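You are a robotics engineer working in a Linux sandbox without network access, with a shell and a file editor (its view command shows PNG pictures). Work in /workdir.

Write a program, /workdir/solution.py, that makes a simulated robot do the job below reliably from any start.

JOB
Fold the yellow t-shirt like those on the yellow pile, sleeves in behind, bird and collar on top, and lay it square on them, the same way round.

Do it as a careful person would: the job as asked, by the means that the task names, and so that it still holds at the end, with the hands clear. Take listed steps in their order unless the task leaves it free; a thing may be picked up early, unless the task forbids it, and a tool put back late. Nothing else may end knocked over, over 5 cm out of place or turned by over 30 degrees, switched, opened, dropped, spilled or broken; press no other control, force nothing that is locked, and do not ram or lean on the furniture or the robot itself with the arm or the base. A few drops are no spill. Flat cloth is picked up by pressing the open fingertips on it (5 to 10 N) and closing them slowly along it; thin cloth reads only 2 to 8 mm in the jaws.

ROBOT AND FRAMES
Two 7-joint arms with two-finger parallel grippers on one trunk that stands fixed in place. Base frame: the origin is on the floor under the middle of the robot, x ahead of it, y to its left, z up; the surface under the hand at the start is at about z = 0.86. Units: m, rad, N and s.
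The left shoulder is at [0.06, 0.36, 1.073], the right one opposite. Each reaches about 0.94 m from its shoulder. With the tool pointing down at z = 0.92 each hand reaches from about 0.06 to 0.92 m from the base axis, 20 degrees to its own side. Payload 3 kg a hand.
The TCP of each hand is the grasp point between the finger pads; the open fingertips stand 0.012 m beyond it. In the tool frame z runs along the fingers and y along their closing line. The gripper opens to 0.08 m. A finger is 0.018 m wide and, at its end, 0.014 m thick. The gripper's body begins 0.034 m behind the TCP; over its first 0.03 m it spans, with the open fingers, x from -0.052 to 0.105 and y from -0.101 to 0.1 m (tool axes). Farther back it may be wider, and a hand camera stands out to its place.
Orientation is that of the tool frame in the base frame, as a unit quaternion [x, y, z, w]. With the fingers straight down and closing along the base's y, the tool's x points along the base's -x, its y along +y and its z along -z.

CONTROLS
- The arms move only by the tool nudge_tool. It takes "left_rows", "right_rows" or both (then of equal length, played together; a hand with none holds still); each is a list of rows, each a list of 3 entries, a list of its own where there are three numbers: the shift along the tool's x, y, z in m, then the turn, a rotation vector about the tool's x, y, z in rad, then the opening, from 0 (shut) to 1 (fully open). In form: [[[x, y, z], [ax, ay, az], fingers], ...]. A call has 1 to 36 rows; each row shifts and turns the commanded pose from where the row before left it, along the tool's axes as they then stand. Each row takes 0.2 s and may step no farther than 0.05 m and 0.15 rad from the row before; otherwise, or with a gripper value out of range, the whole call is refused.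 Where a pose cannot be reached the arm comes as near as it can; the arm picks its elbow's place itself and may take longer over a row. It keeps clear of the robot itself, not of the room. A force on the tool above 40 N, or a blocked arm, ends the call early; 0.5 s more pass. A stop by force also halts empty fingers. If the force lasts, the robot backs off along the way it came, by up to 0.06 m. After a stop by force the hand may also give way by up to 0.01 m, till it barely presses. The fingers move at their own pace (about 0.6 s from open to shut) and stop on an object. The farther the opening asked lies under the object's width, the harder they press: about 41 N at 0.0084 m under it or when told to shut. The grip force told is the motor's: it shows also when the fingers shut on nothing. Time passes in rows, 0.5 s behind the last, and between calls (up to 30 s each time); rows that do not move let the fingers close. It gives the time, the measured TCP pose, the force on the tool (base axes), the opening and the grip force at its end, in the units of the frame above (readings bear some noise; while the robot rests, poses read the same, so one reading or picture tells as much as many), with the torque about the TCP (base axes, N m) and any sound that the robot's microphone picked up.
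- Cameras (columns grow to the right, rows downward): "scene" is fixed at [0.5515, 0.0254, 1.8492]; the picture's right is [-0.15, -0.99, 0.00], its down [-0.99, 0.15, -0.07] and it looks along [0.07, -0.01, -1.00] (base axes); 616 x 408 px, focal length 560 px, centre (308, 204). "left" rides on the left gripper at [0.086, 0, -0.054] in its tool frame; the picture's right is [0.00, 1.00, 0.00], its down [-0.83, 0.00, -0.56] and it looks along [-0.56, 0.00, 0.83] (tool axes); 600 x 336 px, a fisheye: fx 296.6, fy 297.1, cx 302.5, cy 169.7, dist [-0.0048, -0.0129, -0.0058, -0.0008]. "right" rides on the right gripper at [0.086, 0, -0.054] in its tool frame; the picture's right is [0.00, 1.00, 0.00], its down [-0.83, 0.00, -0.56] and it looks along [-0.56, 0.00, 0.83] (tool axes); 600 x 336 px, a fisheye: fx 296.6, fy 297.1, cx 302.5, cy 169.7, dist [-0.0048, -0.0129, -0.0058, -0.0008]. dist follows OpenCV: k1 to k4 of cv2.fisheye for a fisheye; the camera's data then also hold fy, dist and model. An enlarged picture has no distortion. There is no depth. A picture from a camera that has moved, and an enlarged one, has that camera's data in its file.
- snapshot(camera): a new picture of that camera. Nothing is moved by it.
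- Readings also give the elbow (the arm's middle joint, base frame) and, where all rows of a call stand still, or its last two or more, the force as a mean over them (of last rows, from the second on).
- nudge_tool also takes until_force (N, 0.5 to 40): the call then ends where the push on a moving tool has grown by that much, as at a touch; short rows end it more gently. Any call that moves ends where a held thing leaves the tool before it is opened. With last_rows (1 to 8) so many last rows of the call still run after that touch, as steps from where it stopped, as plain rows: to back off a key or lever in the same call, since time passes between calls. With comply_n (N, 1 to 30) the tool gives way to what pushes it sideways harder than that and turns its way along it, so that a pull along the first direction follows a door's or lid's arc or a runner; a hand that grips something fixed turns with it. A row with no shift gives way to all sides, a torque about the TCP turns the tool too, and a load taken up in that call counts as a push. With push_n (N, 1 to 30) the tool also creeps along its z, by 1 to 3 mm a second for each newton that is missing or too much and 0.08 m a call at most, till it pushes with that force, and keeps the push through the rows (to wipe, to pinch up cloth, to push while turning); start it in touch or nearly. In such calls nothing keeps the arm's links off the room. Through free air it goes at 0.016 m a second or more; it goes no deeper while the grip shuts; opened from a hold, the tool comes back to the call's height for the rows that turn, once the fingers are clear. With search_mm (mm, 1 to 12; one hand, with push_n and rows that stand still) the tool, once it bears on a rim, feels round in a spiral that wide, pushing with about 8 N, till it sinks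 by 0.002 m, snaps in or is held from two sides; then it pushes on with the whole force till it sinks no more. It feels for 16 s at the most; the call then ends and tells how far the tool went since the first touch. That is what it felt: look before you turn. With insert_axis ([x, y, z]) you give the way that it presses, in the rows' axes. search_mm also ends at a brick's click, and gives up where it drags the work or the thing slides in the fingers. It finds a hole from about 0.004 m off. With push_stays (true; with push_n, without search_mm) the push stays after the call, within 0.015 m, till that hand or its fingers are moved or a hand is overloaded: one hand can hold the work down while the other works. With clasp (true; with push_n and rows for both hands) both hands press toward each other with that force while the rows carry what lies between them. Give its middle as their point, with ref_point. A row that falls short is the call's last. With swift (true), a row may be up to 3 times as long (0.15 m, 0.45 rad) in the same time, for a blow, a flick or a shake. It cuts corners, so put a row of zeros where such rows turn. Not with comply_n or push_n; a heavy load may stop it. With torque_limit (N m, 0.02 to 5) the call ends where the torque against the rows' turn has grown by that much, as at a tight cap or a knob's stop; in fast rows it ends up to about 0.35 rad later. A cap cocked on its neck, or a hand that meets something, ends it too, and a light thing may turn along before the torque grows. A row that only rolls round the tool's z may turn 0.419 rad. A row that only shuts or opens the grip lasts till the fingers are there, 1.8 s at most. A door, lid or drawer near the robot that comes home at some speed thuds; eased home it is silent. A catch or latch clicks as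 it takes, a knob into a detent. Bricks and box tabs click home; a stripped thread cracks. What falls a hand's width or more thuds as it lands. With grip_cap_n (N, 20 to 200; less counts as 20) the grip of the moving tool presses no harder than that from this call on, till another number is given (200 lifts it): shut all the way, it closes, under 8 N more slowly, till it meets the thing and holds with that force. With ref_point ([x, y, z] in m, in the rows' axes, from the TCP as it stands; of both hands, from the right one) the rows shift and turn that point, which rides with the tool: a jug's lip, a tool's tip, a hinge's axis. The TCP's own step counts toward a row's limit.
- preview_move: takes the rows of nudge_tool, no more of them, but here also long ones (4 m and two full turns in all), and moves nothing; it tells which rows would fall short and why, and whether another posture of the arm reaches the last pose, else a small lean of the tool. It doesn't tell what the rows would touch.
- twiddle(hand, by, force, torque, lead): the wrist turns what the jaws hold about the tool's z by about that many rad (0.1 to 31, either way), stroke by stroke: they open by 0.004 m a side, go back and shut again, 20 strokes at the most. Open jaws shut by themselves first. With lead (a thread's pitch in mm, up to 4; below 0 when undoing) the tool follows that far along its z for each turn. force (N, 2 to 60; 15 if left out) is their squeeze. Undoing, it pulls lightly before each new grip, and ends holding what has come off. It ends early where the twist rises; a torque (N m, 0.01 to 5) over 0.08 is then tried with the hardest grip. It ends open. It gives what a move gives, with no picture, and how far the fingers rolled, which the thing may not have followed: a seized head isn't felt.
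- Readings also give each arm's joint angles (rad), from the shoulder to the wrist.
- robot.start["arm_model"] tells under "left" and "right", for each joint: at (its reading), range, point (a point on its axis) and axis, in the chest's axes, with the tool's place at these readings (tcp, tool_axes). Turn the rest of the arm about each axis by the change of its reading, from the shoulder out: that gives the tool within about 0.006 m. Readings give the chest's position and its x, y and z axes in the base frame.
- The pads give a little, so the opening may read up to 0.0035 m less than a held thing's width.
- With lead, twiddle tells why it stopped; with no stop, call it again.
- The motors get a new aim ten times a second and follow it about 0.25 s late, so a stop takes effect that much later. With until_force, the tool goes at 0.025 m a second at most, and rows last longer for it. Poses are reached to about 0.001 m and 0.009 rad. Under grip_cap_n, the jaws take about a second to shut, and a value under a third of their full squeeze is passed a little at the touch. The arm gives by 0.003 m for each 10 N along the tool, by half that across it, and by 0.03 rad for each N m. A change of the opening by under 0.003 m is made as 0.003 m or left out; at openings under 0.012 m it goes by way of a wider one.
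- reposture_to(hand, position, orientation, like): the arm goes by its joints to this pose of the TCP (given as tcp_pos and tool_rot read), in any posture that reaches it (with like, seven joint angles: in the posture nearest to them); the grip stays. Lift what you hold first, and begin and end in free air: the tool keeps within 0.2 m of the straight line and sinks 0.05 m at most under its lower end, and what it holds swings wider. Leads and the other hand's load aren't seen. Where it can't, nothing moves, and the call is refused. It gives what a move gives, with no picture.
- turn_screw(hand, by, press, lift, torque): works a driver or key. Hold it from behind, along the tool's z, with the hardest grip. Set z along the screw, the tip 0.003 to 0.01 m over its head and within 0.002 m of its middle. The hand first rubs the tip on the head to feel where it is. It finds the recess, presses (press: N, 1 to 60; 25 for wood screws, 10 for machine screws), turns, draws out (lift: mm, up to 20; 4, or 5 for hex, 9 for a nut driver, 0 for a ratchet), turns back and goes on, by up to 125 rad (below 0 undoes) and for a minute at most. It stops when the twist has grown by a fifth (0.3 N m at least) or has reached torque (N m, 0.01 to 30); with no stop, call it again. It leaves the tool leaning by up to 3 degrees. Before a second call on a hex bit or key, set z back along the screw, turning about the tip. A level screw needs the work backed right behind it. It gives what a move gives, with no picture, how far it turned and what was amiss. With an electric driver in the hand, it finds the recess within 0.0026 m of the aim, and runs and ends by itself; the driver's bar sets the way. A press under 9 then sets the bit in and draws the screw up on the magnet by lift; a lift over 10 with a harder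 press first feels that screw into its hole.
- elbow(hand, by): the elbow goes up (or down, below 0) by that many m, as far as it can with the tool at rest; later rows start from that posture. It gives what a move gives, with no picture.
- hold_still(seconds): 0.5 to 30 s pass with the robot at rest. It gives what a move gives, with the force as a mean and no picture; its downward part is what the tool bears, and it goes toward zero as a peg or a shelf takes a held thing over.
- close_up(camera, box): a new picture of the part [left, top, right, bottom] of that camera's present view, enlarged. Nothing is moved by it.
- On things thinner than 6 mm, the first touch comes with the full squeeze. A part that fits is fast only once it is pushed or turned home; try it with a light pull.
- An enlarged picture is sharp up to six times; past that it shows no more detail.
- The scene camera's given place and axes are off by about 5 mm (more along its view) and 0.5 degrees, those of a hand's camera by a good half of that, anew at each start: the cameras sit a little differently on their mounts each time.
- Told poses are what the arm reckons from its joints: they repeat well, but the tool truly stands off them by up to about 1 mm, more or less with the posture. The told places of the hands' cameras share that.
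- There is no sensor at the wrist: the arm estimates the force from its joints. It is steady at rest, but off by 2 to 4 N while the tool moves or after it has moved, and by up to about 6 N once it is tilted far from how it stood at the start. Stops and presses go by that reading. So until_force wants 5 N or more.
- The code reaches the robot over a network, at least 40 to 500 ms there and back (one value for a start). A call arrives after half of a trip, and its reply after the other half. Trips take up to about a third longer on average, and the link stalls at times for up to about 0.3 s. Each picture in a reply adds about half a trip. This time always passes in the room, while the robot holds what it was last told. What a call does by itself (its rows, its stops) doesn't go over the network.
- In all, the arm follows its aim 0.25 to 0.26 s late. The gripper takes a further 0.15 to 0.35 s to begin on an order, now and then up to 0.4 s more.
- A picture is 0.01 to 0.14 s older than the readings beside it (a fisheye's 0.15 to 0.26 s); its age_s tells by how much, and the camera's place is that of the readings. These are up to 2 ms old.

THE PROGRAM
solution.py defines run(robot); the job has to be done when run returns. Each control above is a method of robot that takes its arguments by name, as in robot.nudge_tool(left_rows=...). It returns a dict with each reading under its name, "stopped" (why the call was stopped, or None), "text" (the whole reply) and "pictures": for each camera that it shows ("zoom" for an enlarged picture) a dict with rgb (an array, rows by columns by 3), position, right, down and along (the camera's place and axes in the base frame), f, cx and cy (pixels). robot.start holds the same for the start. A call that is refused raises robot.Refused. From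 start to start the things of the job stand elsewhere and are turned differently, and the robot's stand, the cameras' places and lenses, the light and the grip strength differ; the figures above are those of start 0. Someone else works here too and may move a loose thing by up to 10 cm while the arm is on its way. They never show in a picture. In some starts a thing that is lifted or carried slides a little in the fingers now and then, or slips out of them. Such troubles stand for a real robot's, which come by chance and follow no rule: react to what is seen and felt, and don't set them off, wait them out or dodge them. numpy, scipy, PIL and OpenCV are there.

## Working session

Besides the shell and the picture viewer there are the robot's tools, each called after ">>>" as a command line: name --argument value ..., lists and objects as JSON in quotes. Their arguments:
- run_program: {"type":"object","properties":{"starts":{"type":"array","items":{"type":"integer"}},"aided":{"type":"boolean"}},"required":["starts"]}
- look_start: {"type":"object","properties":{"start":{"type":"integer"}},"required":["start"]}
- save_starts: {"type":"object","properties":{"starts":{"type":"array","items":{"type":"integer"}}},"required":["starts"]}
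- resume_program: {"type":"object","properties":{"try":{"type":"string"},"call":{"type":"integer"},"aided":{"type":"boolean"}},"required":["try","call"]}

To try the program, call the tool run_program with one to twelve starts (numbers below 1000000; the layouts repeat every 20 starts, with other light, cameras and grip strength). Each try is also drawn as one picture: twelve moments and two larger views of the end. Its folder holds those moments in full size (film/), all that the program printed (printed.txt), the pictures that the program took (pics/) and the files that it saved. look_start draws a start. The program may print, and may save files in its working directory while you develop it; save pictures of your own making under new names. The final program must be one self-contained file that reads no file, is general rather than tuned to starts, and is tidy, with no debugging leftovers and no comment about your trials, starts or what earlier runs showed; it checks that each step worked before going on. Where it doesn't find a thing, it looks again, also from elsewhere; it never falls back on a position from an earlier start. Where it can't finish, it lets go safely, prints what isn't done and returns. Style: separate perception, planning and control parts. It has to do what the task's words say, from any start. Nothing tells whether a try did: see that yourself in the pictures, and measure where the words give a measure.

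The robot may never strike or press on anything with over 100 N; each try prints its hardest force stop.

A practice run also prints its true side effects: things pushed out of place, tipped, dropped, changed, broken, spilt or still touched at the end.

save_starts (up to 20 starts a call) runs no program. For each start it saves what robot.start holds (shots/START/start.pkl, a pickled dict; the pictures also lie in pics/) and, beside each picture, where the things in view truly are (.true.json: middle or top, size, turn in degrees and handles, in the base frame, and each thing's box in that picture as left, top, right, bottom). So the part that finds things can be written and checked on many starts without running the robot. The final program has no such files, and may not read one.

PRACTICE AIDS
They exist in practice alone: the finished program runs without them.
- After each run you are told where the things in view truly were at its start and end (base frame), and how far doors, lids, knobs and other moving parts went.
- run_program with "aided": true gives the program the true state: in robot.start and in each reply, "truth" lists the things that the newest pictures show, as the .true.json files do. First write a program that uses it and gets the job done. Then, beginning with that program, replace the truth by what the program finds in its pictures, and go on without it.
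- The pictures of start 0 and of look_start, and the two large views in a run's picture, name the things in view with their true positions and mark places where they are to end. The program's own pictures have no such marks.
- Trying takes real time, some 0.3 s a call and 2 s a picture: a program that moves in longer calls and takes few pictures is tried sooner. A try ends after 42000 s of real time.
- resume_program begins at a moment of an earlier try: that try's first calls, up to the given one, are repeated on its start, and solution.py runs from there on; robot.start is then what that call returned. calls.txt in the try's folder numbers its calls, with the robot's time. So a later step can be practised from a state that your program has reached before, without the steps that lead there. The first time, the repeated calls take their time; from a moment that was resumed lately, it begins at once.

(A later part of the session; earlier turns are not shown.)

```bash
cd /workdir; python3 -c "
import json,pickle,numpy as np
oth={}
for i in range(20):
    t=json.load(open(f'shots/{i}/pics/000_scene.true.json'))['things']
    s=pickle.load(open(f'shots/{i}/start.pkl','rb'))
    p=s['pictures']['scene']
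    print('==',i,'cam',p['position'],p['f'],'L',s['left_tcp_pos'],'R',s['right_tcp_pos'])
    for x in t:
        if x['name']=='yellow t-shirt':
            c=np.array(x['centre']);n=np.array(x['neck']);d=n-c
            print('  shirt',x['centre'],'neck',x['neck'],'dir %.0f'%np.degrees(np.arctan2(d[1],d[0])),np.array(x['own_corners'])[:,:2].tolist())
        elif 'folded' in x['name'] or 'board' in x['name']: print('  ',x['name'][:6],x['centre'],x['size'],x['yaw'],x['foot_top_z'])
        else: oth.setdefault(x['name'],[]).append((i,x))
for k,v in oth.items(): print(k,v[:2])
"
```

```text
== 0 cam [0.5515 0.0254 1.8492] 560.5 L [0.568, 0.368, 1.2261] R [0.6243, -0.2408, 1.2103]
  shirt [0.642, -0.18, 0.862] neck [0.801, -0.206, 0.862] dir -9 [[0.484, -0.018], [0.441, -0.284], [0.696, -0.401], [0.762, 0.012]]
   folded [0.587, 0.285, 0.898] [0.163, 0.178, 0.02] -109.0 [0.888, 0.908]
   folded [0.596, 0.279, 0.878] [0.163, 0.178, 0.02] -111.0 [0.866, 0.89]
   shirt  [0.599, 0.286, 0.881] [0.23, 0.24, 0.043] -110.0 [0.86, 0.903]
== 1 cam [ 0.7983 -0.0934  1.7739] 507.5 L [0.4643, 0.2603, 1.2258] R [0.5784, -0.1543, 1.1246]
  shirt [0.635, -0.18, 0.862] neck [0.474, -0.182, 0.862] dir -179 [[0.819, -0.313], [0.816, -0.043], [0.545, 0.028], [0.55, -0.39]]
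   folded [0.591, 0.331, 0.898] [0.163, 0.178, 0.02] -85.0 [0.888, 0.908]
   folded [0.6, 0.338, 0.878] [0.163, 0.178, 0.02] -88.0 [0.866, 0.89]
   shirt  [0.6, 0.337, 0.881] [0.23, 0.24, 0.043] -86.0 [0.86, 0.903]
== 2 cam [0.7624 0.0079 1.7878] 560.5 L [0.5931, 0.2736, 1.1729] R [0.4828, -0.1902, 1.2017]
  shirt [0.642, -0.18, 0.862] neck [0.803, -0.182, 0.862] dir -1 [[0.462, -0.042], [0.458, -0.311], [0.727, -0.39], [0.733, 0.028]]
   folded [0.587, 0.3, 0.898] [0.163, 0.178, 0.02] -66.0 [0.888, 0.908]
   folded [0.593, 0.312, 0.878] [0.163, 0.178, 0.02] -69.0 [0.866, 0.89]
   shirt  [0.595, 0.309, 0.881] [0.23, 0.24, 0.043] -67.0 [0.86, 0.903]
== 3 cam [0.7746 0.0556 1.7623] 560.5 L [0.4826, 0.2344, 1.1933] R [0.5262, -0.1656, 1.215]
  shirt [0.642, -0.18, 0.862] neck [0.803, -0.17, 0.862] dir 4 [[0.452, -0.056], [0.469, -0.325], [0.743, -0.383], [0.717, 0.034]]
   folded [0.591, 0.313, 0.898] [0.163, 0.178, 0.02] -102.0 [0.888, 0.908]
   folded [0.599, 0.307, 0.878] [0.163, 0.178, 0.02] -104.0 [0.866, 0.89]
   shirt  [0.602, 0.316, 0.881] [0.23, 0.24, 0.043] -103.0 [0.86, 0.903]
== 4 cam [0.5557 0.025  1.7952] 560.5 L [0.5744, 0.3075, 1.1774] R [0.6346, -0.2069, 1.2032]
  shirt [0.642, -0.18, 0.862] neck [0.803, -0.19, 0.862] dir -4 [[0.469, -0.035], [0.452, -0.303], [0.717, -0.394], [0.743, 0.023]]
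   folded [0.602, 0.254, 0.898] [0.163, 0.178, 0.02] -99.0 [0.888, 0.908]
   folded [0.61, 0.249, 0.878] [0.163, 0.178, 0.02] -101.0 [0.866, 0.89]
   shirt  [0.613, 0.257, 0.881] [0.23, 0.24, 0.043] -100.0 [0.86, 0.903]
== 5 cam [0.8209 0.1115 1.7921] 560.5 L [0.5259, 0.3269, 1.2279] R [0.5059, -0.1136, 1.1254]
  shirt [0.642, -0.18, 0.862] neck [0.803, -0.174, 0.862] dir 2 [[0.456, -0.051], [0.465, -0.32], [0.737, -0.386], [0.723, 0.032]]
   folded [0.582, 0.248, 0.898] [0.163, 0.178, 0.02] -69.0 [0.888, 0.908]
   folded [0.589, 0.26, 0.878] [0.163, 0.178, 0.02] -72.0 [0.866, 0.89]
   shirt  [0.59, 0.256, 0.881] [0.23, 0.24, 0.043] -71.0 [0.86, 0.903]
== 6 cam [ 0.795  -0.1803  1.742 ] 560.5 L [0.5634, 0.3059, 1.1382] R [0.6241, -0.2285, 1.1852]
  shirt [0.635, -0.18, 0.862] neck [0.475, -0.162, 0.862] dir 174 [[0.802, -0.333], [0.831, -0.065], [0.57, 0.038], [0.525, -0.378]]
   folded [0.578, 0.255, 0.898] [0.163, 0.178, 0.02] -98.0 [0.888, 0.908]
   folded [0.586, 0.251, 0.878] [0.163, 0.178, 0.02] -101.0 [0.866, 0.89]
   shirt  [0.589, 0.259, 0.881] [0.23, 0.24, 0.043] -100.0 [0.86, 0.903]
== 7 cam [0.8672 0.0048 1.7744] 560.5 L [0.5502, 0.3455, 1.1842] R [0.5145, -0.1878, 1.1787]
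  shirt [0.642, -0.18, 0.862] neck [0.801, -0.204, 0.862] dir -9 [[0.482, -0.02], [0.442, -0.286], [0.698, -0.4], [0.76, 0.014]]
   folded [0.583, 0.246, 0.898] [0.163, 0.178, 0.02] -73.0 [0.888, 0.908]
   folded [0.591, 0.258, 0.878] [0.163, 0.178, 0.02] -76.0 [0.866, 0.89]
   shirt  [0.592, 0.254, 0.881] [0.23, 0.24, 0.043] -75.0 [0.86, 0.903]
== 8 cam [0.8492 0.1065 1.792 ] 560.5 L [0.5423, 0.355, 1.171] R [0.5499, -0.1782, 1.2013]
  shirt [0.635, -0.179, 0.862] neck [0.476, -0.153, 0.862] dir 171 [[0.793, -0.342], [0.837, -0.076], [0.583, 0.041], [0.514, -0.371]]
   folded [0.598, 0.319, 0.898] [0.163, 0.178, 0.02] -80.0 [0.888, 0.908]
   folded [0.607, 0.33, 0.878] [0.163, 0.178, 0.02] -83.0 [0.866, 0.89]
   shirt  [0.608, 0.326, 0.881] [0.23, 0.24, 0.043] -81.0 [0.86, 0.903]
== 9 cam [0.547  0.0137 1.828 ] 560.5 L [0.5726, 0.3753, 1.1801] R [0.5448, -0.1531, 1.1758]
  shirt [0.642, -0.181, 0.862] neck [0.801, -0.204, 0.862] dir -8 [[0.481, -0.021], [0.443, -0.287], [0.699, -0.4], [0.759, 0.014]]
   folded [0.563, 0.301, 0.898] [0.163, 0.178, 0.02] -89.0 [0.888, 0.908]
   folded [0.571, 0.304, 0.878] [0.163, 0.178, 0.02] -91.0 [0.866, 0.89]
   shirt  [0.573, 0.306, 0.881] [0.23, 0.24, 0.043] -90.0 [0.86, 0.903]
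== 10 cam [0.6791 0.047  1.7987] 560.5 L [0.6341, 0.2929, 1.195] R [0.6259, -0.1832, 1.2065]
  shirt [0.642, -0.18, 0.862] neck [0.803, -0.192, 0.862] dir -4 [[0.47, -0.032], [0.451, -0.301], [0.714, -0.395], [0.745, 0.022]]
   folded [0.552, 0.231, 0.898] [0.163, 0.178, 0.02] -89.0 [0.888, 0.908]
   folded [0.56, 0.233, 0.878] [0.163, 0.178, 0.02] -92.0 [0.866, 0.89]
   shirt  [0.563, 0.236, 0.881] [0.23, 0.24, 0.043] -91.0 [0.86, 0.903]
== 11 cam [ 0.513  -0.0022  1.8032] 560.5 L [0.6093, 0.3208, 1.1871] R [0.6226, -0.1701, 1.1667]
  shirt [0.635, -0.18, 0.862] neck [0.474, -0.177, 0.862] dir 179 [[0.815, -0.317], [0.819, -0.048], [0.551, 0.031], [0.544, -0.387]]
   folded [0.546, 0.288, 0.898] [0.163, 0.178, 0.02] -80.0 [0.888, 0.908]
   folded [0.555, 0.298, 0.878] [0.163, 0.178, 0.02] -83.0 [0.866, 0.89]
   shirt  [0.556, 0.294, 0.881] [0.23, 0.24, 0.043] -81.0 [0.86, 0.903]
== 12 cam [0.9039 0.0682 1.7439] 560.5 L [0.5387, 0.2887, 1.2026] R [0.5179, -0.174, 1.2005]
  shirt [0.635, -0.18, 0.862] neck [0.476, -0.204, 0.862] dir -171 [[0.835, -0.287], [0.795, -0.02], [0.517, 0.014], [0.579, -0.4]]
   folded [0.582, 0.321, 0.898] [0.163, 0.178, 0.02] -82.0 [0.888, 0.908]
   folded [0.591, 0.33, 0.878] [0.163, 0.178, 0.02] -84.0 [0.866, 0.89]
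   shirt  [0.592, 0.327, 0.881] [0.23, 0.24, 0.043] -83.0 [0.86, 0.903]
== 13 cam [0.8315 0.0648 1.7563] 560.5 L [0.5308, 0.255, 1.1773] R [0.6028, -0.1633, 1.1593]
  shirt [0.635, -0.18, 0.862] neck [0.474, -0.188, 0.862] dir -177 [[0.824, -0.305], [0.81, -0.037], [0.537, 0.025], [0.558, -0.393]]
   folded [0.607, 0.281, 0.898] [0.163, 0.178, 0.02] -86.0 [0.888, 0.908]
   folded [0.617, 0.286, 0.878] [0.163, 0.178, 0.02] -89.0 [0.866, 0.89]
   shirt  [0.617, 0.286, 0.881] [0.23, 0.24, 0.043] -87.0 [0.86, 0.903]
== 14 cam [ 0.6197 -0.0621  1.8047] 560.5 L [0.518, 0.3369, 1.1922] R [0.5989, -0.1873, 1.1829]
  shirt [0.635, -0.18, 0.862] neck [0.474, -0.17, 0.862] dir 176 [[0.809, -0.325], [0.825, -0.056], [0.56, 0.035], [0.535, -0.383]]
   folded [0.582, 0.302, 0.898] [0.163, 0.178, 0.02] -99.0 [0.888, 0.908]
   folded [0.59, 0.296, 0.878] [0.163, 0.178, 0.02] -102.0 [0.866, 0.89]
   shirt  [0.593, 0.305, 0.881] [0.23, 0.24, 0.043] -100.0 [0.86, 0.903]
== 15 cam [0.8968 0.1013 1.7556] 560.5 L [0.5362, 0.3115, 1.1867] R [0.5619, -0.1301, 1.1984]
  shirt [0.642, -0.18, 0.862] neck [0.803, -0.169, 0.862] dir 4 [[0.451, -0.058], [0.47, -0.326], [0.744, -0.382], [0.715, 0.035]]
   folded [0.59, 0.273, 0.898] [0.163, 0.178, 0.02] -77.0 [0.888, 0.908]
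   folded [0.598, 0.285, 0.878] [0.163, 0.178, 0.02] -79.0 [0.866, 0.89]
   shirt  [0.599, 0.281, 0.881] [0.23, 0.24, 0.043] -78.0 [0.86, 0.903]
== 16 cam [0.6362 0.003  1.7988] 560.5 L [0.609, 0.2882, 1.1833] R [0.5695, -0.1543, 1.1946]
  shirt [0.642, -0.181, 0.862] neck [0.8, -0.214, 0.862] dir -12 [[0.491, -0.012], [0.436, -0.275], [0.685, -0.403], [0.771, 0.006]]
   folded [0.592, 0.249, 0.898] [0.163, 0.178, 0.02] -73.0 [0.888, 0.908]
   folded [0.6, 0.261, 0.878] [0.163, 0.178, 0.02] -76.0 [0.866, 0.89]
   shirt  [0.601, 0.257, 0.881] [0.23, 0.24, 0.043] -75.0 [0.86, 0.903]
== 17 cam [0.811  0.0019 1.7631] 560.5 L [0.5308, 0.2599, 1.2009] R [0.5616, -0.1216, 1.1792]
  shirt [0.635, -0.181, 0.862] neck [0.477, -0.21, 0.862] dir -170 [[0.839, -0.28], [0.789, -0.015], [0.51, 0.009], [0.587, -0.402]]
   folded [0.597, 0.293, 0.898] [0.163, 0.178, 0.02] -82.0 [0.888, 0.908]
   folded [0.606, 0.303, 0.878] [0.163, 0.178, 0.02] -84.0 [0.866, 0.89]
   shirt  [0.606, 0.3, 0.881] [0.23, 0.24, 0.043] -83.0 [0.86, 0.903]
== 18 cam [0.7647 0.1044 1.7752] 560.5 L [0.434, 0.2809, 1.1361] R [0.6544, -0.1882, 1.1807]
  shirt [0.635, -0.179, 0.862] neck [0.475, -0.165, 0.862] dir 175 [[0.804, -0.33], [0.829, -0.062], [0.567, 0.037], [0.528, -0.38]]
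   folded [0.577, 0.3, 0.898] [0.163, 0.178, 0.02] -76.0 [0.888, 0.908]
   folded [0.585, 0.312, 0.878] [0.163, 0.178, 0.02] -78.0 [0.866, 0.89]
   shirt  [0.586, 0.308, 0.881] [0.23, 0.24, 0.043] -77.0 [0.86, 0.903]
== 19 cam [0.8579 0.0764 1.7552] 560.5 L [0.5095, 0.2718, 1.1886] R [0.5187, -0.21, 1.1972]
  shirt [0.642, -0.179, 0.862] neck [0.803, -0.166, 0.862] dir 5 [[0.45, -0.06], [0.472, -0.328], [0.747, -0.381], [0.713, 0.036]]
   folded [0.581, 0.275, 0.898] [0.163, 0.178, 0.02] -87.0 [0.888, 0.908]
   folded [0.59, 0.28, 0.878] [0.163, 0.178, 0.02] -90.0 [0.866, 0.89]
   shirt  [0.591, 0.281, 0.881] [0.23, 0.24, 0.043] -88.0 [0.86, 0.903]
airbrush colour cup [(1, {'name': 'airbrush colour cup', 'centre': [0.88, 0.01, 0.876], 'size': [0.028, 0.028, 0.032], 'yaw': 90.0, 'tilt': 0, 'foot_top_z': [0.86, 0.892]}), (11, {'name': 'airbrush colour cup', 'centre': [0.88, 0.01, 0.876], 'size': [0.028, 0.028, 0.032], 'yaw': 90.0, 'tilt': 0, 'foot_top_z': [0.86, 0.892], 'box': [270, 88, 287, 107]})]
painting bench top left drawer [(1, {'name': 'painting bench top left drawer', 'centre': [0.777, -0.22, 0.73], 'handles': [[0.404, -0.22, 0.757]], 'moves': 'slides', 'axis': [-1.0, 0.0, 0.0], 'now': 0.0, 'shut_open': [0.0, 0.601]})]
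separated paint bottle [(2, {'name': 'separated paint bottle', 'centre': [0.88, 0.25, 0.908], 'size': [0.035, 0.035, 0.096], 'yaw': 90.0, 'tilt': 0, 'foot_top_z': [0.86, 0.956]}), (2, {'name': 'separated paint bottle', 'centre': [0.88, 0.18, 0.908], 'size': [0.035, 0.035, 0.096], 'yaw': 90.0, 'tilt': 0, 'foot_top_z': [0.86, 0.956]})]
blunt pencil [(2, {'name': 'blunt pencil', 'centre': [0.851, 0.35, 0.864], 'size': [0.009, 0.168, 0.007], 'yaw': -84.0, 'tilt': 0, 'foot_top_z': [0.86, 0.867]}), (2, {'name': 'blunt pencil', 'centre': [0.851, 0.39, 0.864], 'size': [0.009, 0.168, 0.007], 'yaw': -87.0, 'tilt': 0, 'foot_top_z': [0.86, 0.867]})]
```

>>> look_start --start 8

```text
t: 0.0
left_tcp_pos: [0.5423, 0.355, 1.171]
left_tool_rot: [0.0, 1.0, 0.0, 0.0]
left_wrist_force: [0.0, 0.0, 0.0]
left_torque: [0.0, 0.0, 0.0]
left_gripper_width: 0.08
left_grip_force: 0.2
left_joint angles: [0.016, -0.25, -0.005, 2.087, -0.002, 1.306, 0.012]
left_elbow: [0.062, 0.3601, 1.3999]
right_tcp_pos: [0.5499, -0.1782, 1.2013]
right_tool_rot: [0.0, 1.0, 0.0, 0.0]
right_wrist_force: [0.0, 0.0, 0.0]
right_torque: [0.0, 0.0, 0.0]
right_gripper_width: 0.08
right_grip_force: 0.0
right_joint angles: [0.248, -0.127, 0.099, 1.88, 0.012, 1.389, 0.346]
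right_elbow: [0.0978, -0.342, 1.3971]
chest position: [0.0, -0.0002, 1.073]
chest axes: [[1.0, 0.0, 0.0], [0.0, 1.0, 0.0], [0.0, 0.0, 1.0]]
pictures: runs/002_start8/pics/000_scene.png, runs/002_start8/pics/000_right.png, runs/002_start8/pics/000_left.png
```

View /workdir/runs/002_start8/pics/000_scene.png

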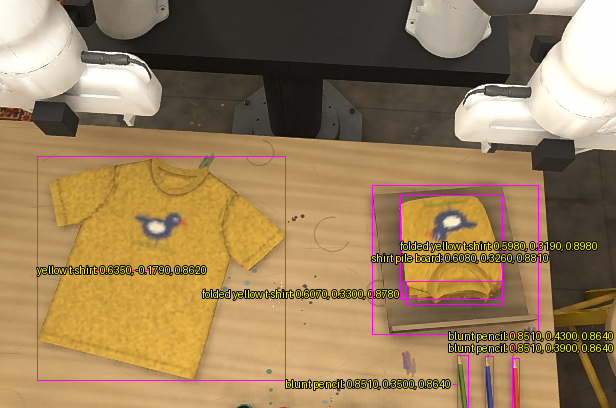

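```bash
cd /workdir; cat shots/1/pics/000_right.true.json; echo; cat shots/1/pics/000_left.true.json; python3 -c "
from PIL import Image
im=Image.open('shots/3/pics/000_scene.png').resize((1848,1224),Image.LANCZOS);im.save('/tmp/a.png')"
```

```text
{"time_s": 0.0, "things": [{"name": "yellow t-shirt", "centre": [0.635, -0.18, 0.862], "corners": [[0.545, 0.028, 0.863], [0.55, -0.39, 0.863], [0.819, -0.313, 0.862], [0.816, -0.043, 0.865]], "top_z": 0.868, "own_corners": [[0.819, -0.313, 0.862], [0.816, -0.043, 0.865], [0.545, 0.028, 0.863], [0.55, -0.39, 0.863]], "lies_open": 1.0, "neck": [0.474, -0.182, 0.862], "box": [104, -18, 466, 225]}, {"name": "folded yellow t-shirt", "centre": [0.591, 0.331, 0.898], "size": [0.163, 0.178, 0.02], "yaw": -85.0, "tilt": 0, "foot_top_z": [0.888, 0.908], "box": [545, 46, 625, 167]}, {"name": "folded yellow t-shirt", "centre": [0.6, 0.338, 0.878], "size": [0.163, 0.178, 0.02], "yaw": -88.0, "tilt": 0, "foot_top_z": [0.866, 0.89], "box": [540, 48, 607, 160]}, {"name": "shirt pile board", "centre": [0.6, 0.337, 0.881], "size": [0.23, 0.24, 0.043], "yaw": -86.0, "tilt": 0, "foot_top_z": [0.86, 0.903], "box": [506, 11, 625, 194]}, {"name": "airbrush colour cup", "centre": [0.88, 0.01, 0.876], "size": [0.028, 0.028, 0.032], "yaw": 90.0, "tilt": 0, "foot_top_z": [0.86, 0.892], "box": [391, 247, 404, 270]}, {"name": "painting bench top left drawer", "centre": [0.777, -0.22, 0.73], "handles": [[0.404, -0.22, 0.757]], "moves": "slides", "axis": [-1.0, 0.0, 0.0], "now": 0.0, "shut_open": [0.0, 0.601]}]}
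{"time_s": 0.0, "things": [{"name": "yellow t-shirt", "centre": [0.635, -0.18, 0.862], "corners": [[0.545, 0.028, 0.863], [0.55, -0.39, 0.863], [0.819, -0.313, 0.862], [0.816, -0.043, 0.865]], "top_z": 0.868, "own_corners": [[0.819, -0.313, 0.862], [0.816, -0.043, 0.865], [0.545, 0.028, 0.863], [0.55, -0.39, 0.863]], "lies_open": 1.0, "neck": [0.474, -0.182, 0.862], "box": [21, 58, 170, 229]}, {"name": "folded yellow t-shirt", "centre": [0.591, 0.331, 0.898], "size": [0.163, 0.178, 0.02], "yaw": -85.0, "tilt": 0, "foot_top_z": [0.888, 0.908], "box": [297, 85, 399, 188]}, {"name": "folded yellow t-shirt", "centre": [0.6, 0.338, 0.878], "size": [0.163, 0.178, 0.02], "yaw": -88.0, "tilt": 0, "foot_top_z": [0.866, 0.89], "box": [309, 84, 398, 115]}, {"name": "shirt pile board", "centre": [0.6, 0.337, 0.881], "size": [0.23, 0.24, 0.043], "yaw": -86.0, "tilt": 0, "foot_top_z": [0.86, 0.903], "box": [268, 59, 427, 212]}, {"name": "airbrush colour cup", "centre": [0.88, 0.01, 0.876], "size": [0.028, 0.028, 0.032], "yaw": 90.0, "tilt": 0, "foot_top_z": [0.86, 0.892]}, {"name": "painting bench top left drawer", "centre": [0.777, -0.22, 0.73], "handles": [[0.404, -0.22, 0.757]], "moves": "slides", "axis": [-1.0, 0.0, 0.0], "now": 0.0, "shut_open": [0.0, 0.601], "box": [56, 32, 99, 48]}]}
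```

View /tmp/a.png

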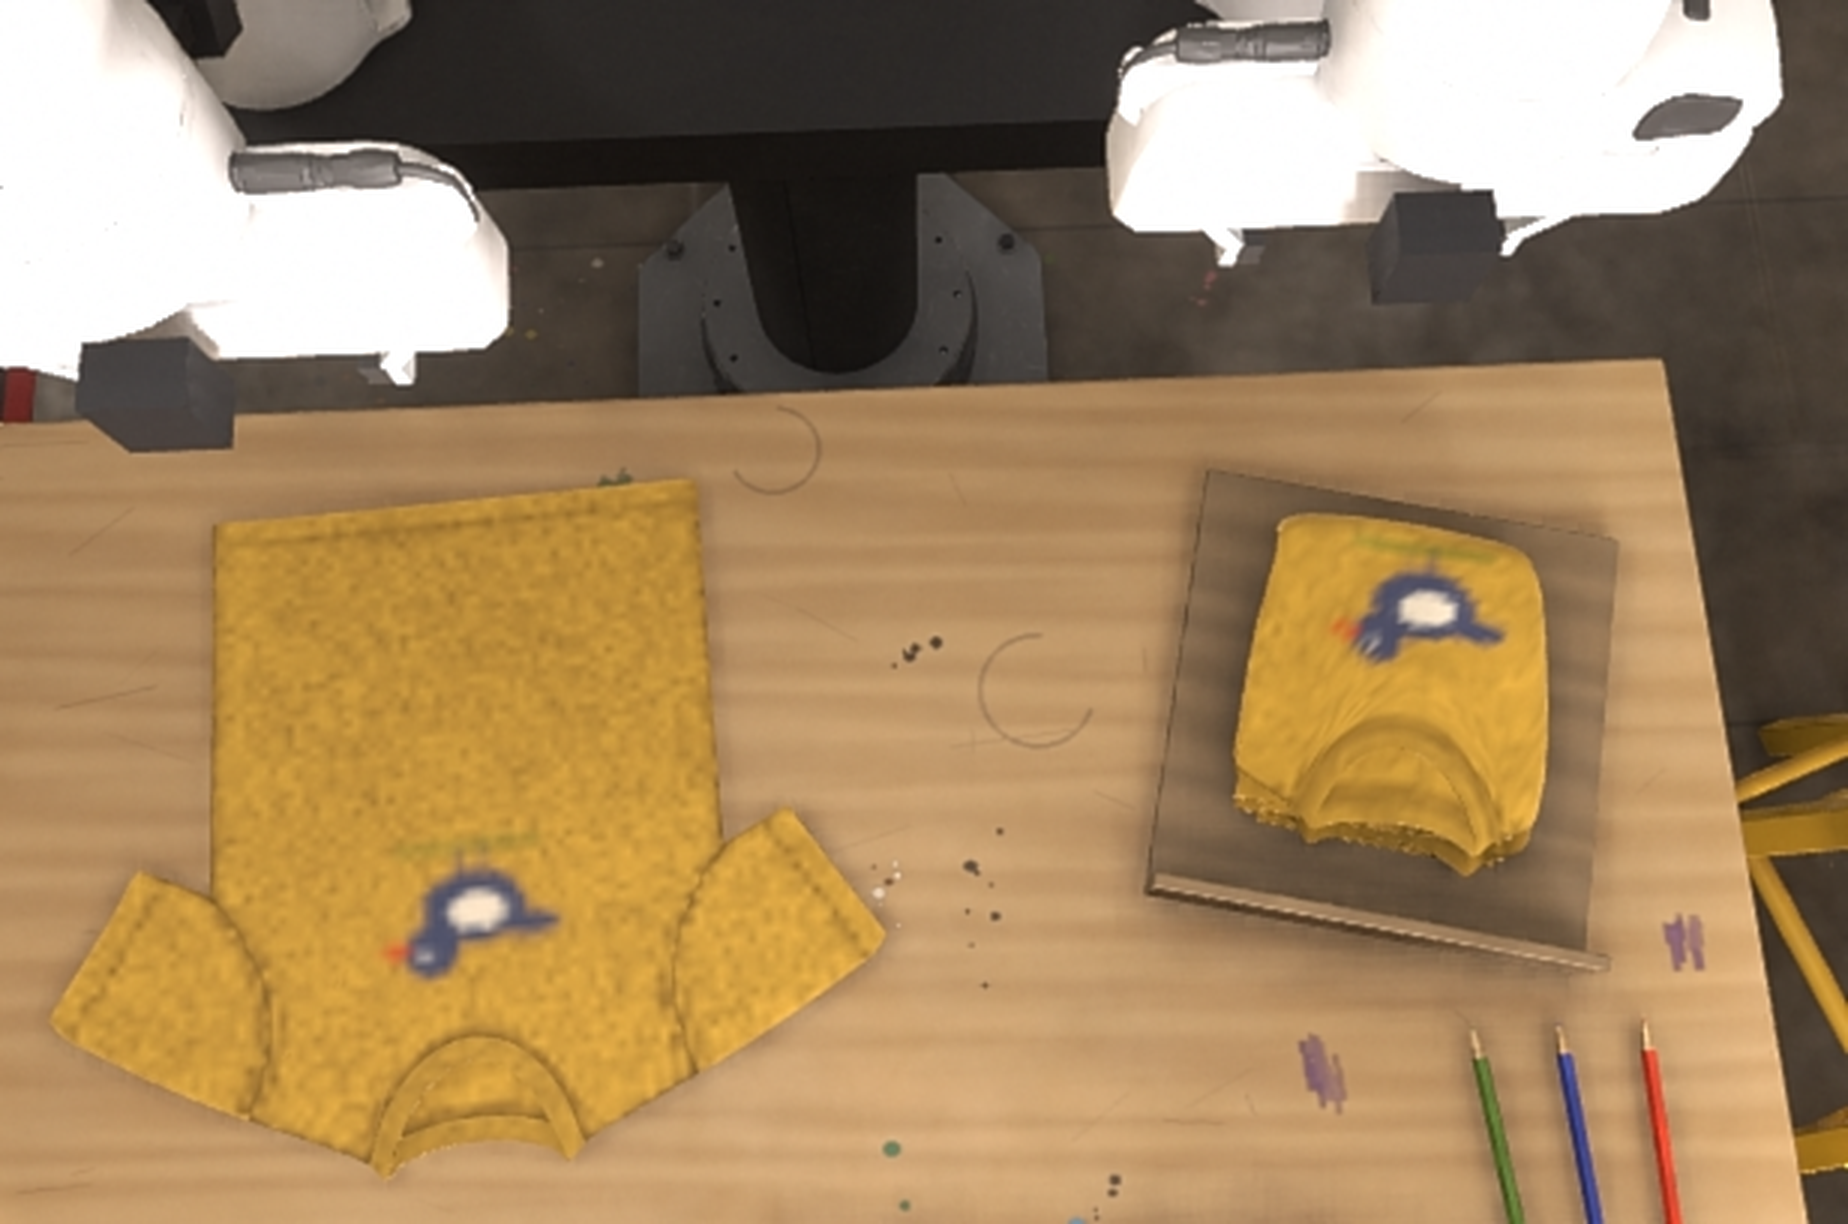

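```bash
mkdir -p /workdir/dev; cd /workdir; cat > dev/lib0.py <<'EOF'
import time, json
import numpy as np, cv2
from scipy.spatial.transform import Rotation as Rot, Slerp
from PIL import Image
TABLE=0.86
HANDS=('left','right')
def down(yaw, tilt=None):
    R=Rot.from_euler('z',yaw)*Rot.from_quat([0,1,0,0])
    if tilt is not None: R=Rot.from_rotvec(tilt)*R
    return R
class Bot:
    def __init__(s,robot):
        s.r=robot; s.last=robot.start; s.t0=time.time()
        s.open={h:min(1,robot.start[h+'_gripper_width']/0.08) for h in HANDS}
        for h in HANDS:
            if s.open[h]<0.13: s.open[h]=0.0
    def pose(s,h): return np.array(s.last[h+'_tcp_pos']),Rot.from_quat(s.last[h+'_tool_rot'])
    def log(s,tag):
        l=s.last
        print('[%s] t=%.1f real=%.0f stop=%s'%(tag,l['t'],time.time()-s.t0,l.get('stopped')))
        for h in HANDS: print('    ',h,l[h+'_tcp_pos'],'F',l[h+'_wrist_force'],'w',l[h+'_gripper_width'],l[h+'_grip_force'])
    def call(s,**kw):
        s.last=s.r.nudge_tool(**kw); return s.last
    def play(s,tr,tag='',**kw):
        n=len(next(iter(tr.values())))
        rows={}
        for h,ps in tr.items():
            p,R=s.pose(h); rr=[]
            for q,Q,o in ps:
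                rr.append([R.inv().apply(q-p).tolist(),(R.inv()*Q).as_rotvec().tolist(),float(o)]); p,R=q,Q
            rows[h]=rr; s.open[h]=ps[-1][2]
        for i in range(0,n,36):
            s.call(**{h+'_rows':rows[h][i:i+36] for h in rows},**kw)
            if s.last['stopped']: break
        s.log(tag)
    def go(s,way,step=0.04,turn=0.13,tag='',**kw):
        """way: {hand:[(pos,R or None,open or None),...]}"""
        cur={h:(*s.pose(h),s.open[h]) for h in way}; tr={h:[] for h in way}
        for k in range(len(next(iter(way.values())))):
            nx={}
            for h in way:
                p,R,o=way[h][k]
                nx[h]=(cur[h][0] if p is None else np.array(p,float),cur[h][1] if R is None else R,cur[h][2] if o is None else o)
            n=max(1,*[int(np.ceil(max(np.linalg.norm(nx[h][0]-cur[h][0])/step,(cur[h][1].inv()*nx[h][1]).magnitude()/turn))) for h in way])
            for h in way:
                rv=(cur[h][1].inv()*nx[h][1]).as_rotvec()
                for i in range(1,n+1):
                    tr[h].append((cur[h][0]+(nx[h][0]-cur[h][0])*i/n,cur[h][1]*Rot.from_rotvec(rv*i/n),nx[h][2]))
            cur=nx
        s.play(tr,tag,**kw)
    def snap(s,name,cam='scene',box=None):
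        r=s.r.snapshot(camera=cam) if box is None else s.r.close_up(camera=cam,box=box)
        p=next(iter(r['pictures'].values()))
        Image.fromarray(p['rgb']).save(name+'.png')
        if 'truth' in r:
            for t in r['truth'] if isinstance(r['truth'],list) else r['truth']['things']:
                if t['name']=='yellow t-shirt': print(name,t)
        return p
EOF
cat > dev/e1.py <<'EOF'
def run(robot):
    b=Bot(robot)
    print(type(robot.start['truth']))
    T=robot.start['truth']; T=T if isinstance(T,list) else T['things']
    sh=[t for t in T if t['name']=='yellow t-shirt'][0]
    c=np.array(sh['own_corners']); hm=(c[0]+c[1])/2; u=np.array(sh['neck'])-hm; u[2]=0; u/=np.linalg.norm(u); v=np.array([-u[1],u[0],0]); yaw=np.arctan2(u[1],u[0])
    b.go({'left':[([0.35,0.55,1.2],None,None)],'right':[([0.35,-0.55,1.2],None,None)]},tag='park')
    print(b.last['text']); print(list(b.last['pictures']))
    b.snap('a_clear'); b.snap('a_pile',box=[60,140,260,330]); b.snap('a_shirt',box=[280,50,560,290])
    P={'left':hm+0.03*u+0.10*v,'right':hm+0.03*u-0.10*v}
    R={'left':down(yaw-np.pi/2),'right':down(yaw+np.pi/2)}
    def at(h,z): return [P[h][0],P[h][1],z]
    b.go({h:[(at(h,1.0),R[h],0.5),(at(h,0.885),None,None)] for h in HANDS},tag='above')
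    b.snap('b_left','left')
    b.call(**{h+'_rows':[[[0,0,0],[0,0,0],0.5]]*8 for h in HANDS},push_n=7); b.log('press'); print(b.last['text'])
    b.call(**{h+'_rows':[[[0,0,0],[0,0,0],o] for o in np.linspace(0.45,0,8)]+[[[0,0,0],[0,0,0],0]]*2 for h in HANDS},push_n=7); b.log('close'); print(b.last['text'])
    b.open={h:0 for h in HANDS}
    b.snap('c_left','left'); b.snap('c_right','right')
    b.go({h:[(at(h,0.95),None,None)] for h in HANDS},step=0.02,tag='lift')
    b.snap('d_left','left'); b.snap('d_scene')
    b.go({h:[(np.array(at(h,1.1))+0.05*u,None,None),(np.array(at(h,1.28))+0.1*u,None,None)] for h in HANDS},step=0.03,tag='lift')
    b.snap('e_left','left'); b.snap('e_scene')
    b.go({h:[(np.array(at(h,1.2))+0.0*u,None,None),(np.array(at(h,0.89))+0.28*u,None,None)] for h in HANDS},step=0.025,tag='lay')
    print(b.last['text'])
    b.go({h:[(None,None,0.5),(None,None,0.5),(None,None,0.5),(np.array(at(h,1.0))+0.25*u,None,None)] for h in HANDS},tag='release')
    b.go({'left':[([0.35,0.55,1.2],None,None)],'right':[([0.35,-0.55,1.2],None,None)]},tag='park')
    b.snap('f_scene',box=[280,50,560,290])
EOF
cat dev/lib0.py dev/e1.py > solution.py
```

```text
(no output)
```

>>> run_program --starts '[0]' --aided true

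```text
start 0: the program ran to its end; ended at 42 s after 20 calls; force stops 0; side effects: none; picture: runs/003_start0/film.png
truly, at the start (base frame, m): yellow t-shirt middle [0.642, -0.18, 0.862], its own corners (two of the hem, then the upper outer ends) [[0.484, -0.018, 0.862], [0.441, -0.284, 0.865], [0.696, -0.401, 0.863], [0.762, 0.012, 0.863]], the middle of its top edge [0.801, -0.206, 0.862], 100% lying open; folded yellow t-shirt middle [0.587, 0.285, 0.898], turned -109.0 degrees; folded yellow t-shirt middle [0.596, 0.279, 0.878], turned -111.0 degrees; shirt pile board middle [0.599, 0.286, 0.881], turned -110.0 degrees
truly, at the end (base frame, m): yellow t-shirt middle [0.631, -0.179, 0.869], its own corners (two of the hem, then the upper outer ends) [[0.697, -0.057, 0.873], [0.691, -0.301, 0.871], [0.575, -0.329, 0.861], [0.607, -0.026, 0.861]], the middle of its top edge [0.482, -0.173, 0.866], 70% lying open
truly, parts that move: ultrasonic run key slides from 0 (shut) to 4 (open) mm: -0 at the start, -0 to -0 on the way, -0 at the end; paint shaker switch turns from 0 (shut) to 36 (open) degrees: -0 at the start, -0 to -0 on the way, -0 at the end
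.545, -0.331, 1.04], [0.614, -0.339, 1.028], [0.627, -0.054, 0.988], [0.577, -0.027, 1.003]], 'top_z': 1.287, 'own_corners': [[0.58, -0.053, 1.239], [0.558, -0.298, 1.261], [0.556, -0.333, 1.029], [0.585, -0.034, 0.99]], 'lies_open': 0.13, 'neck': [0.571, -0.213, 0.961]}
e_scene {'name': 'yellow t-shirt', 'centre': [0.588, -0.19, 1.116], 'corners': [[0.546, -0.333, 1.041], [0.614, -0.342, 1.029], [0.621, -0.051, 0.987], [0.568, -0.031, 1.004]], 'top_z': 1.287, 'own_corners': [[0.58, -0.053, 1.239], [0.558, -0.298, 1.261], [0.556, -0.336, 1.029], [0.577, -0.036, 0.991]], 'lies_open': 0.13, 'neck': [0.576, -0.214, 0.961]}
[lay] t=33.6 real=457 stop=None
     left [0.7217, -0.0916, 0.9606] F [0.3, 2.0, -0.3] w 0.0033 40.8
     right [0.7028, -0.2908, 0.945] F [0.8, -1.1, 0.8] w 0.0033 41.1
t: 33.6
left_tcp_pos: [0.7217, -0.0916, 0.9606]
left_tool_rot: [0.761, 0.649, -0.001, 0.001]
left_wrist_force: [0.3, 2.0, -0.3]
left_torque: [0.04, -0.09, 0.03]
left_gripper_width: 0.0033
left_grip_force: 40.8
left_joint angles: [0.545, 1.19, 0.194, 0.464, -0.18, 1.494, -1.098]
left_elbow: [0.3279, 0.1791, 1.115]
left hand out of reach, approached as far as the arm can: row 20 (row 20: the arm is stretched; short by 0.022 m and 0.0 rad)
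right_tcp_pos: [0.7028, -0.2908, 0.945]
right_tool_rot: [-0.646, 0.763, 0.001, -0.001]
right_wrist_force: [0.8, -1.1, 0.8]
right_torque: [0.3, 0.16, 0.0]
right_gripper_width: 0.0033
right_grip_force: 41.1
right_joint angles: [0.318, 0.442, -0.234, 1.808, 0.127, 0.909, -1.379]
right_elbow: [0.2631, -0.313, 1.3241]
left joints allow a turn about the tool's z of: [2.618, -3.142]
right joints allow a turn about the tool's z of: [1.222, -2.443]
chest position: [-0.0002, 0.0002, 1.073]
chest axes: [[1.0, 0.0, 0.0001], [0.0, 1.0, -0.0001], [-0.0001, 0.0001, 1.0]]
[release] t=35.9 real=495 stop=None
     left [0.7224, -0.0903, 0.9622] F [-0.5, 1.3, -0.6] w 0.0403 0.0
     right [0.7115, -0.2934, 0.9714] F [-0.6, -0.3, 1.2] w 0.0403 0.1
[park] t=41.6 real=511 stop=None
     left [0.35, 0.5487, 1.2016] F [-0.4, 0.4, 0.0] w 0.0403 0.1
     right [0.3512, -0.5486, 1.2013] F [1.1, -2.5, 2.2] w 0.0403 0.1
f_scene {'name': 'yellow t-shirt', 'centre': [0.631, -0.179, 0.869], 'corners': [[0.557, -0.346, 0.866], [0.72, -0.312, 0.862], [0.732, -0.054, 0.863], [0.587, -0.003, 0.869]], 'top_z': 0.903, 'own_corners': [[0.697, -0.057, 0.873], [0.691, -0.301, 0.871], [0.575, -0.329, 0.861], [0.607, -0.026, 0.861]], 'lies_open': 0.7, 'neck': [0.482, -0.173, 0.866]}
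```

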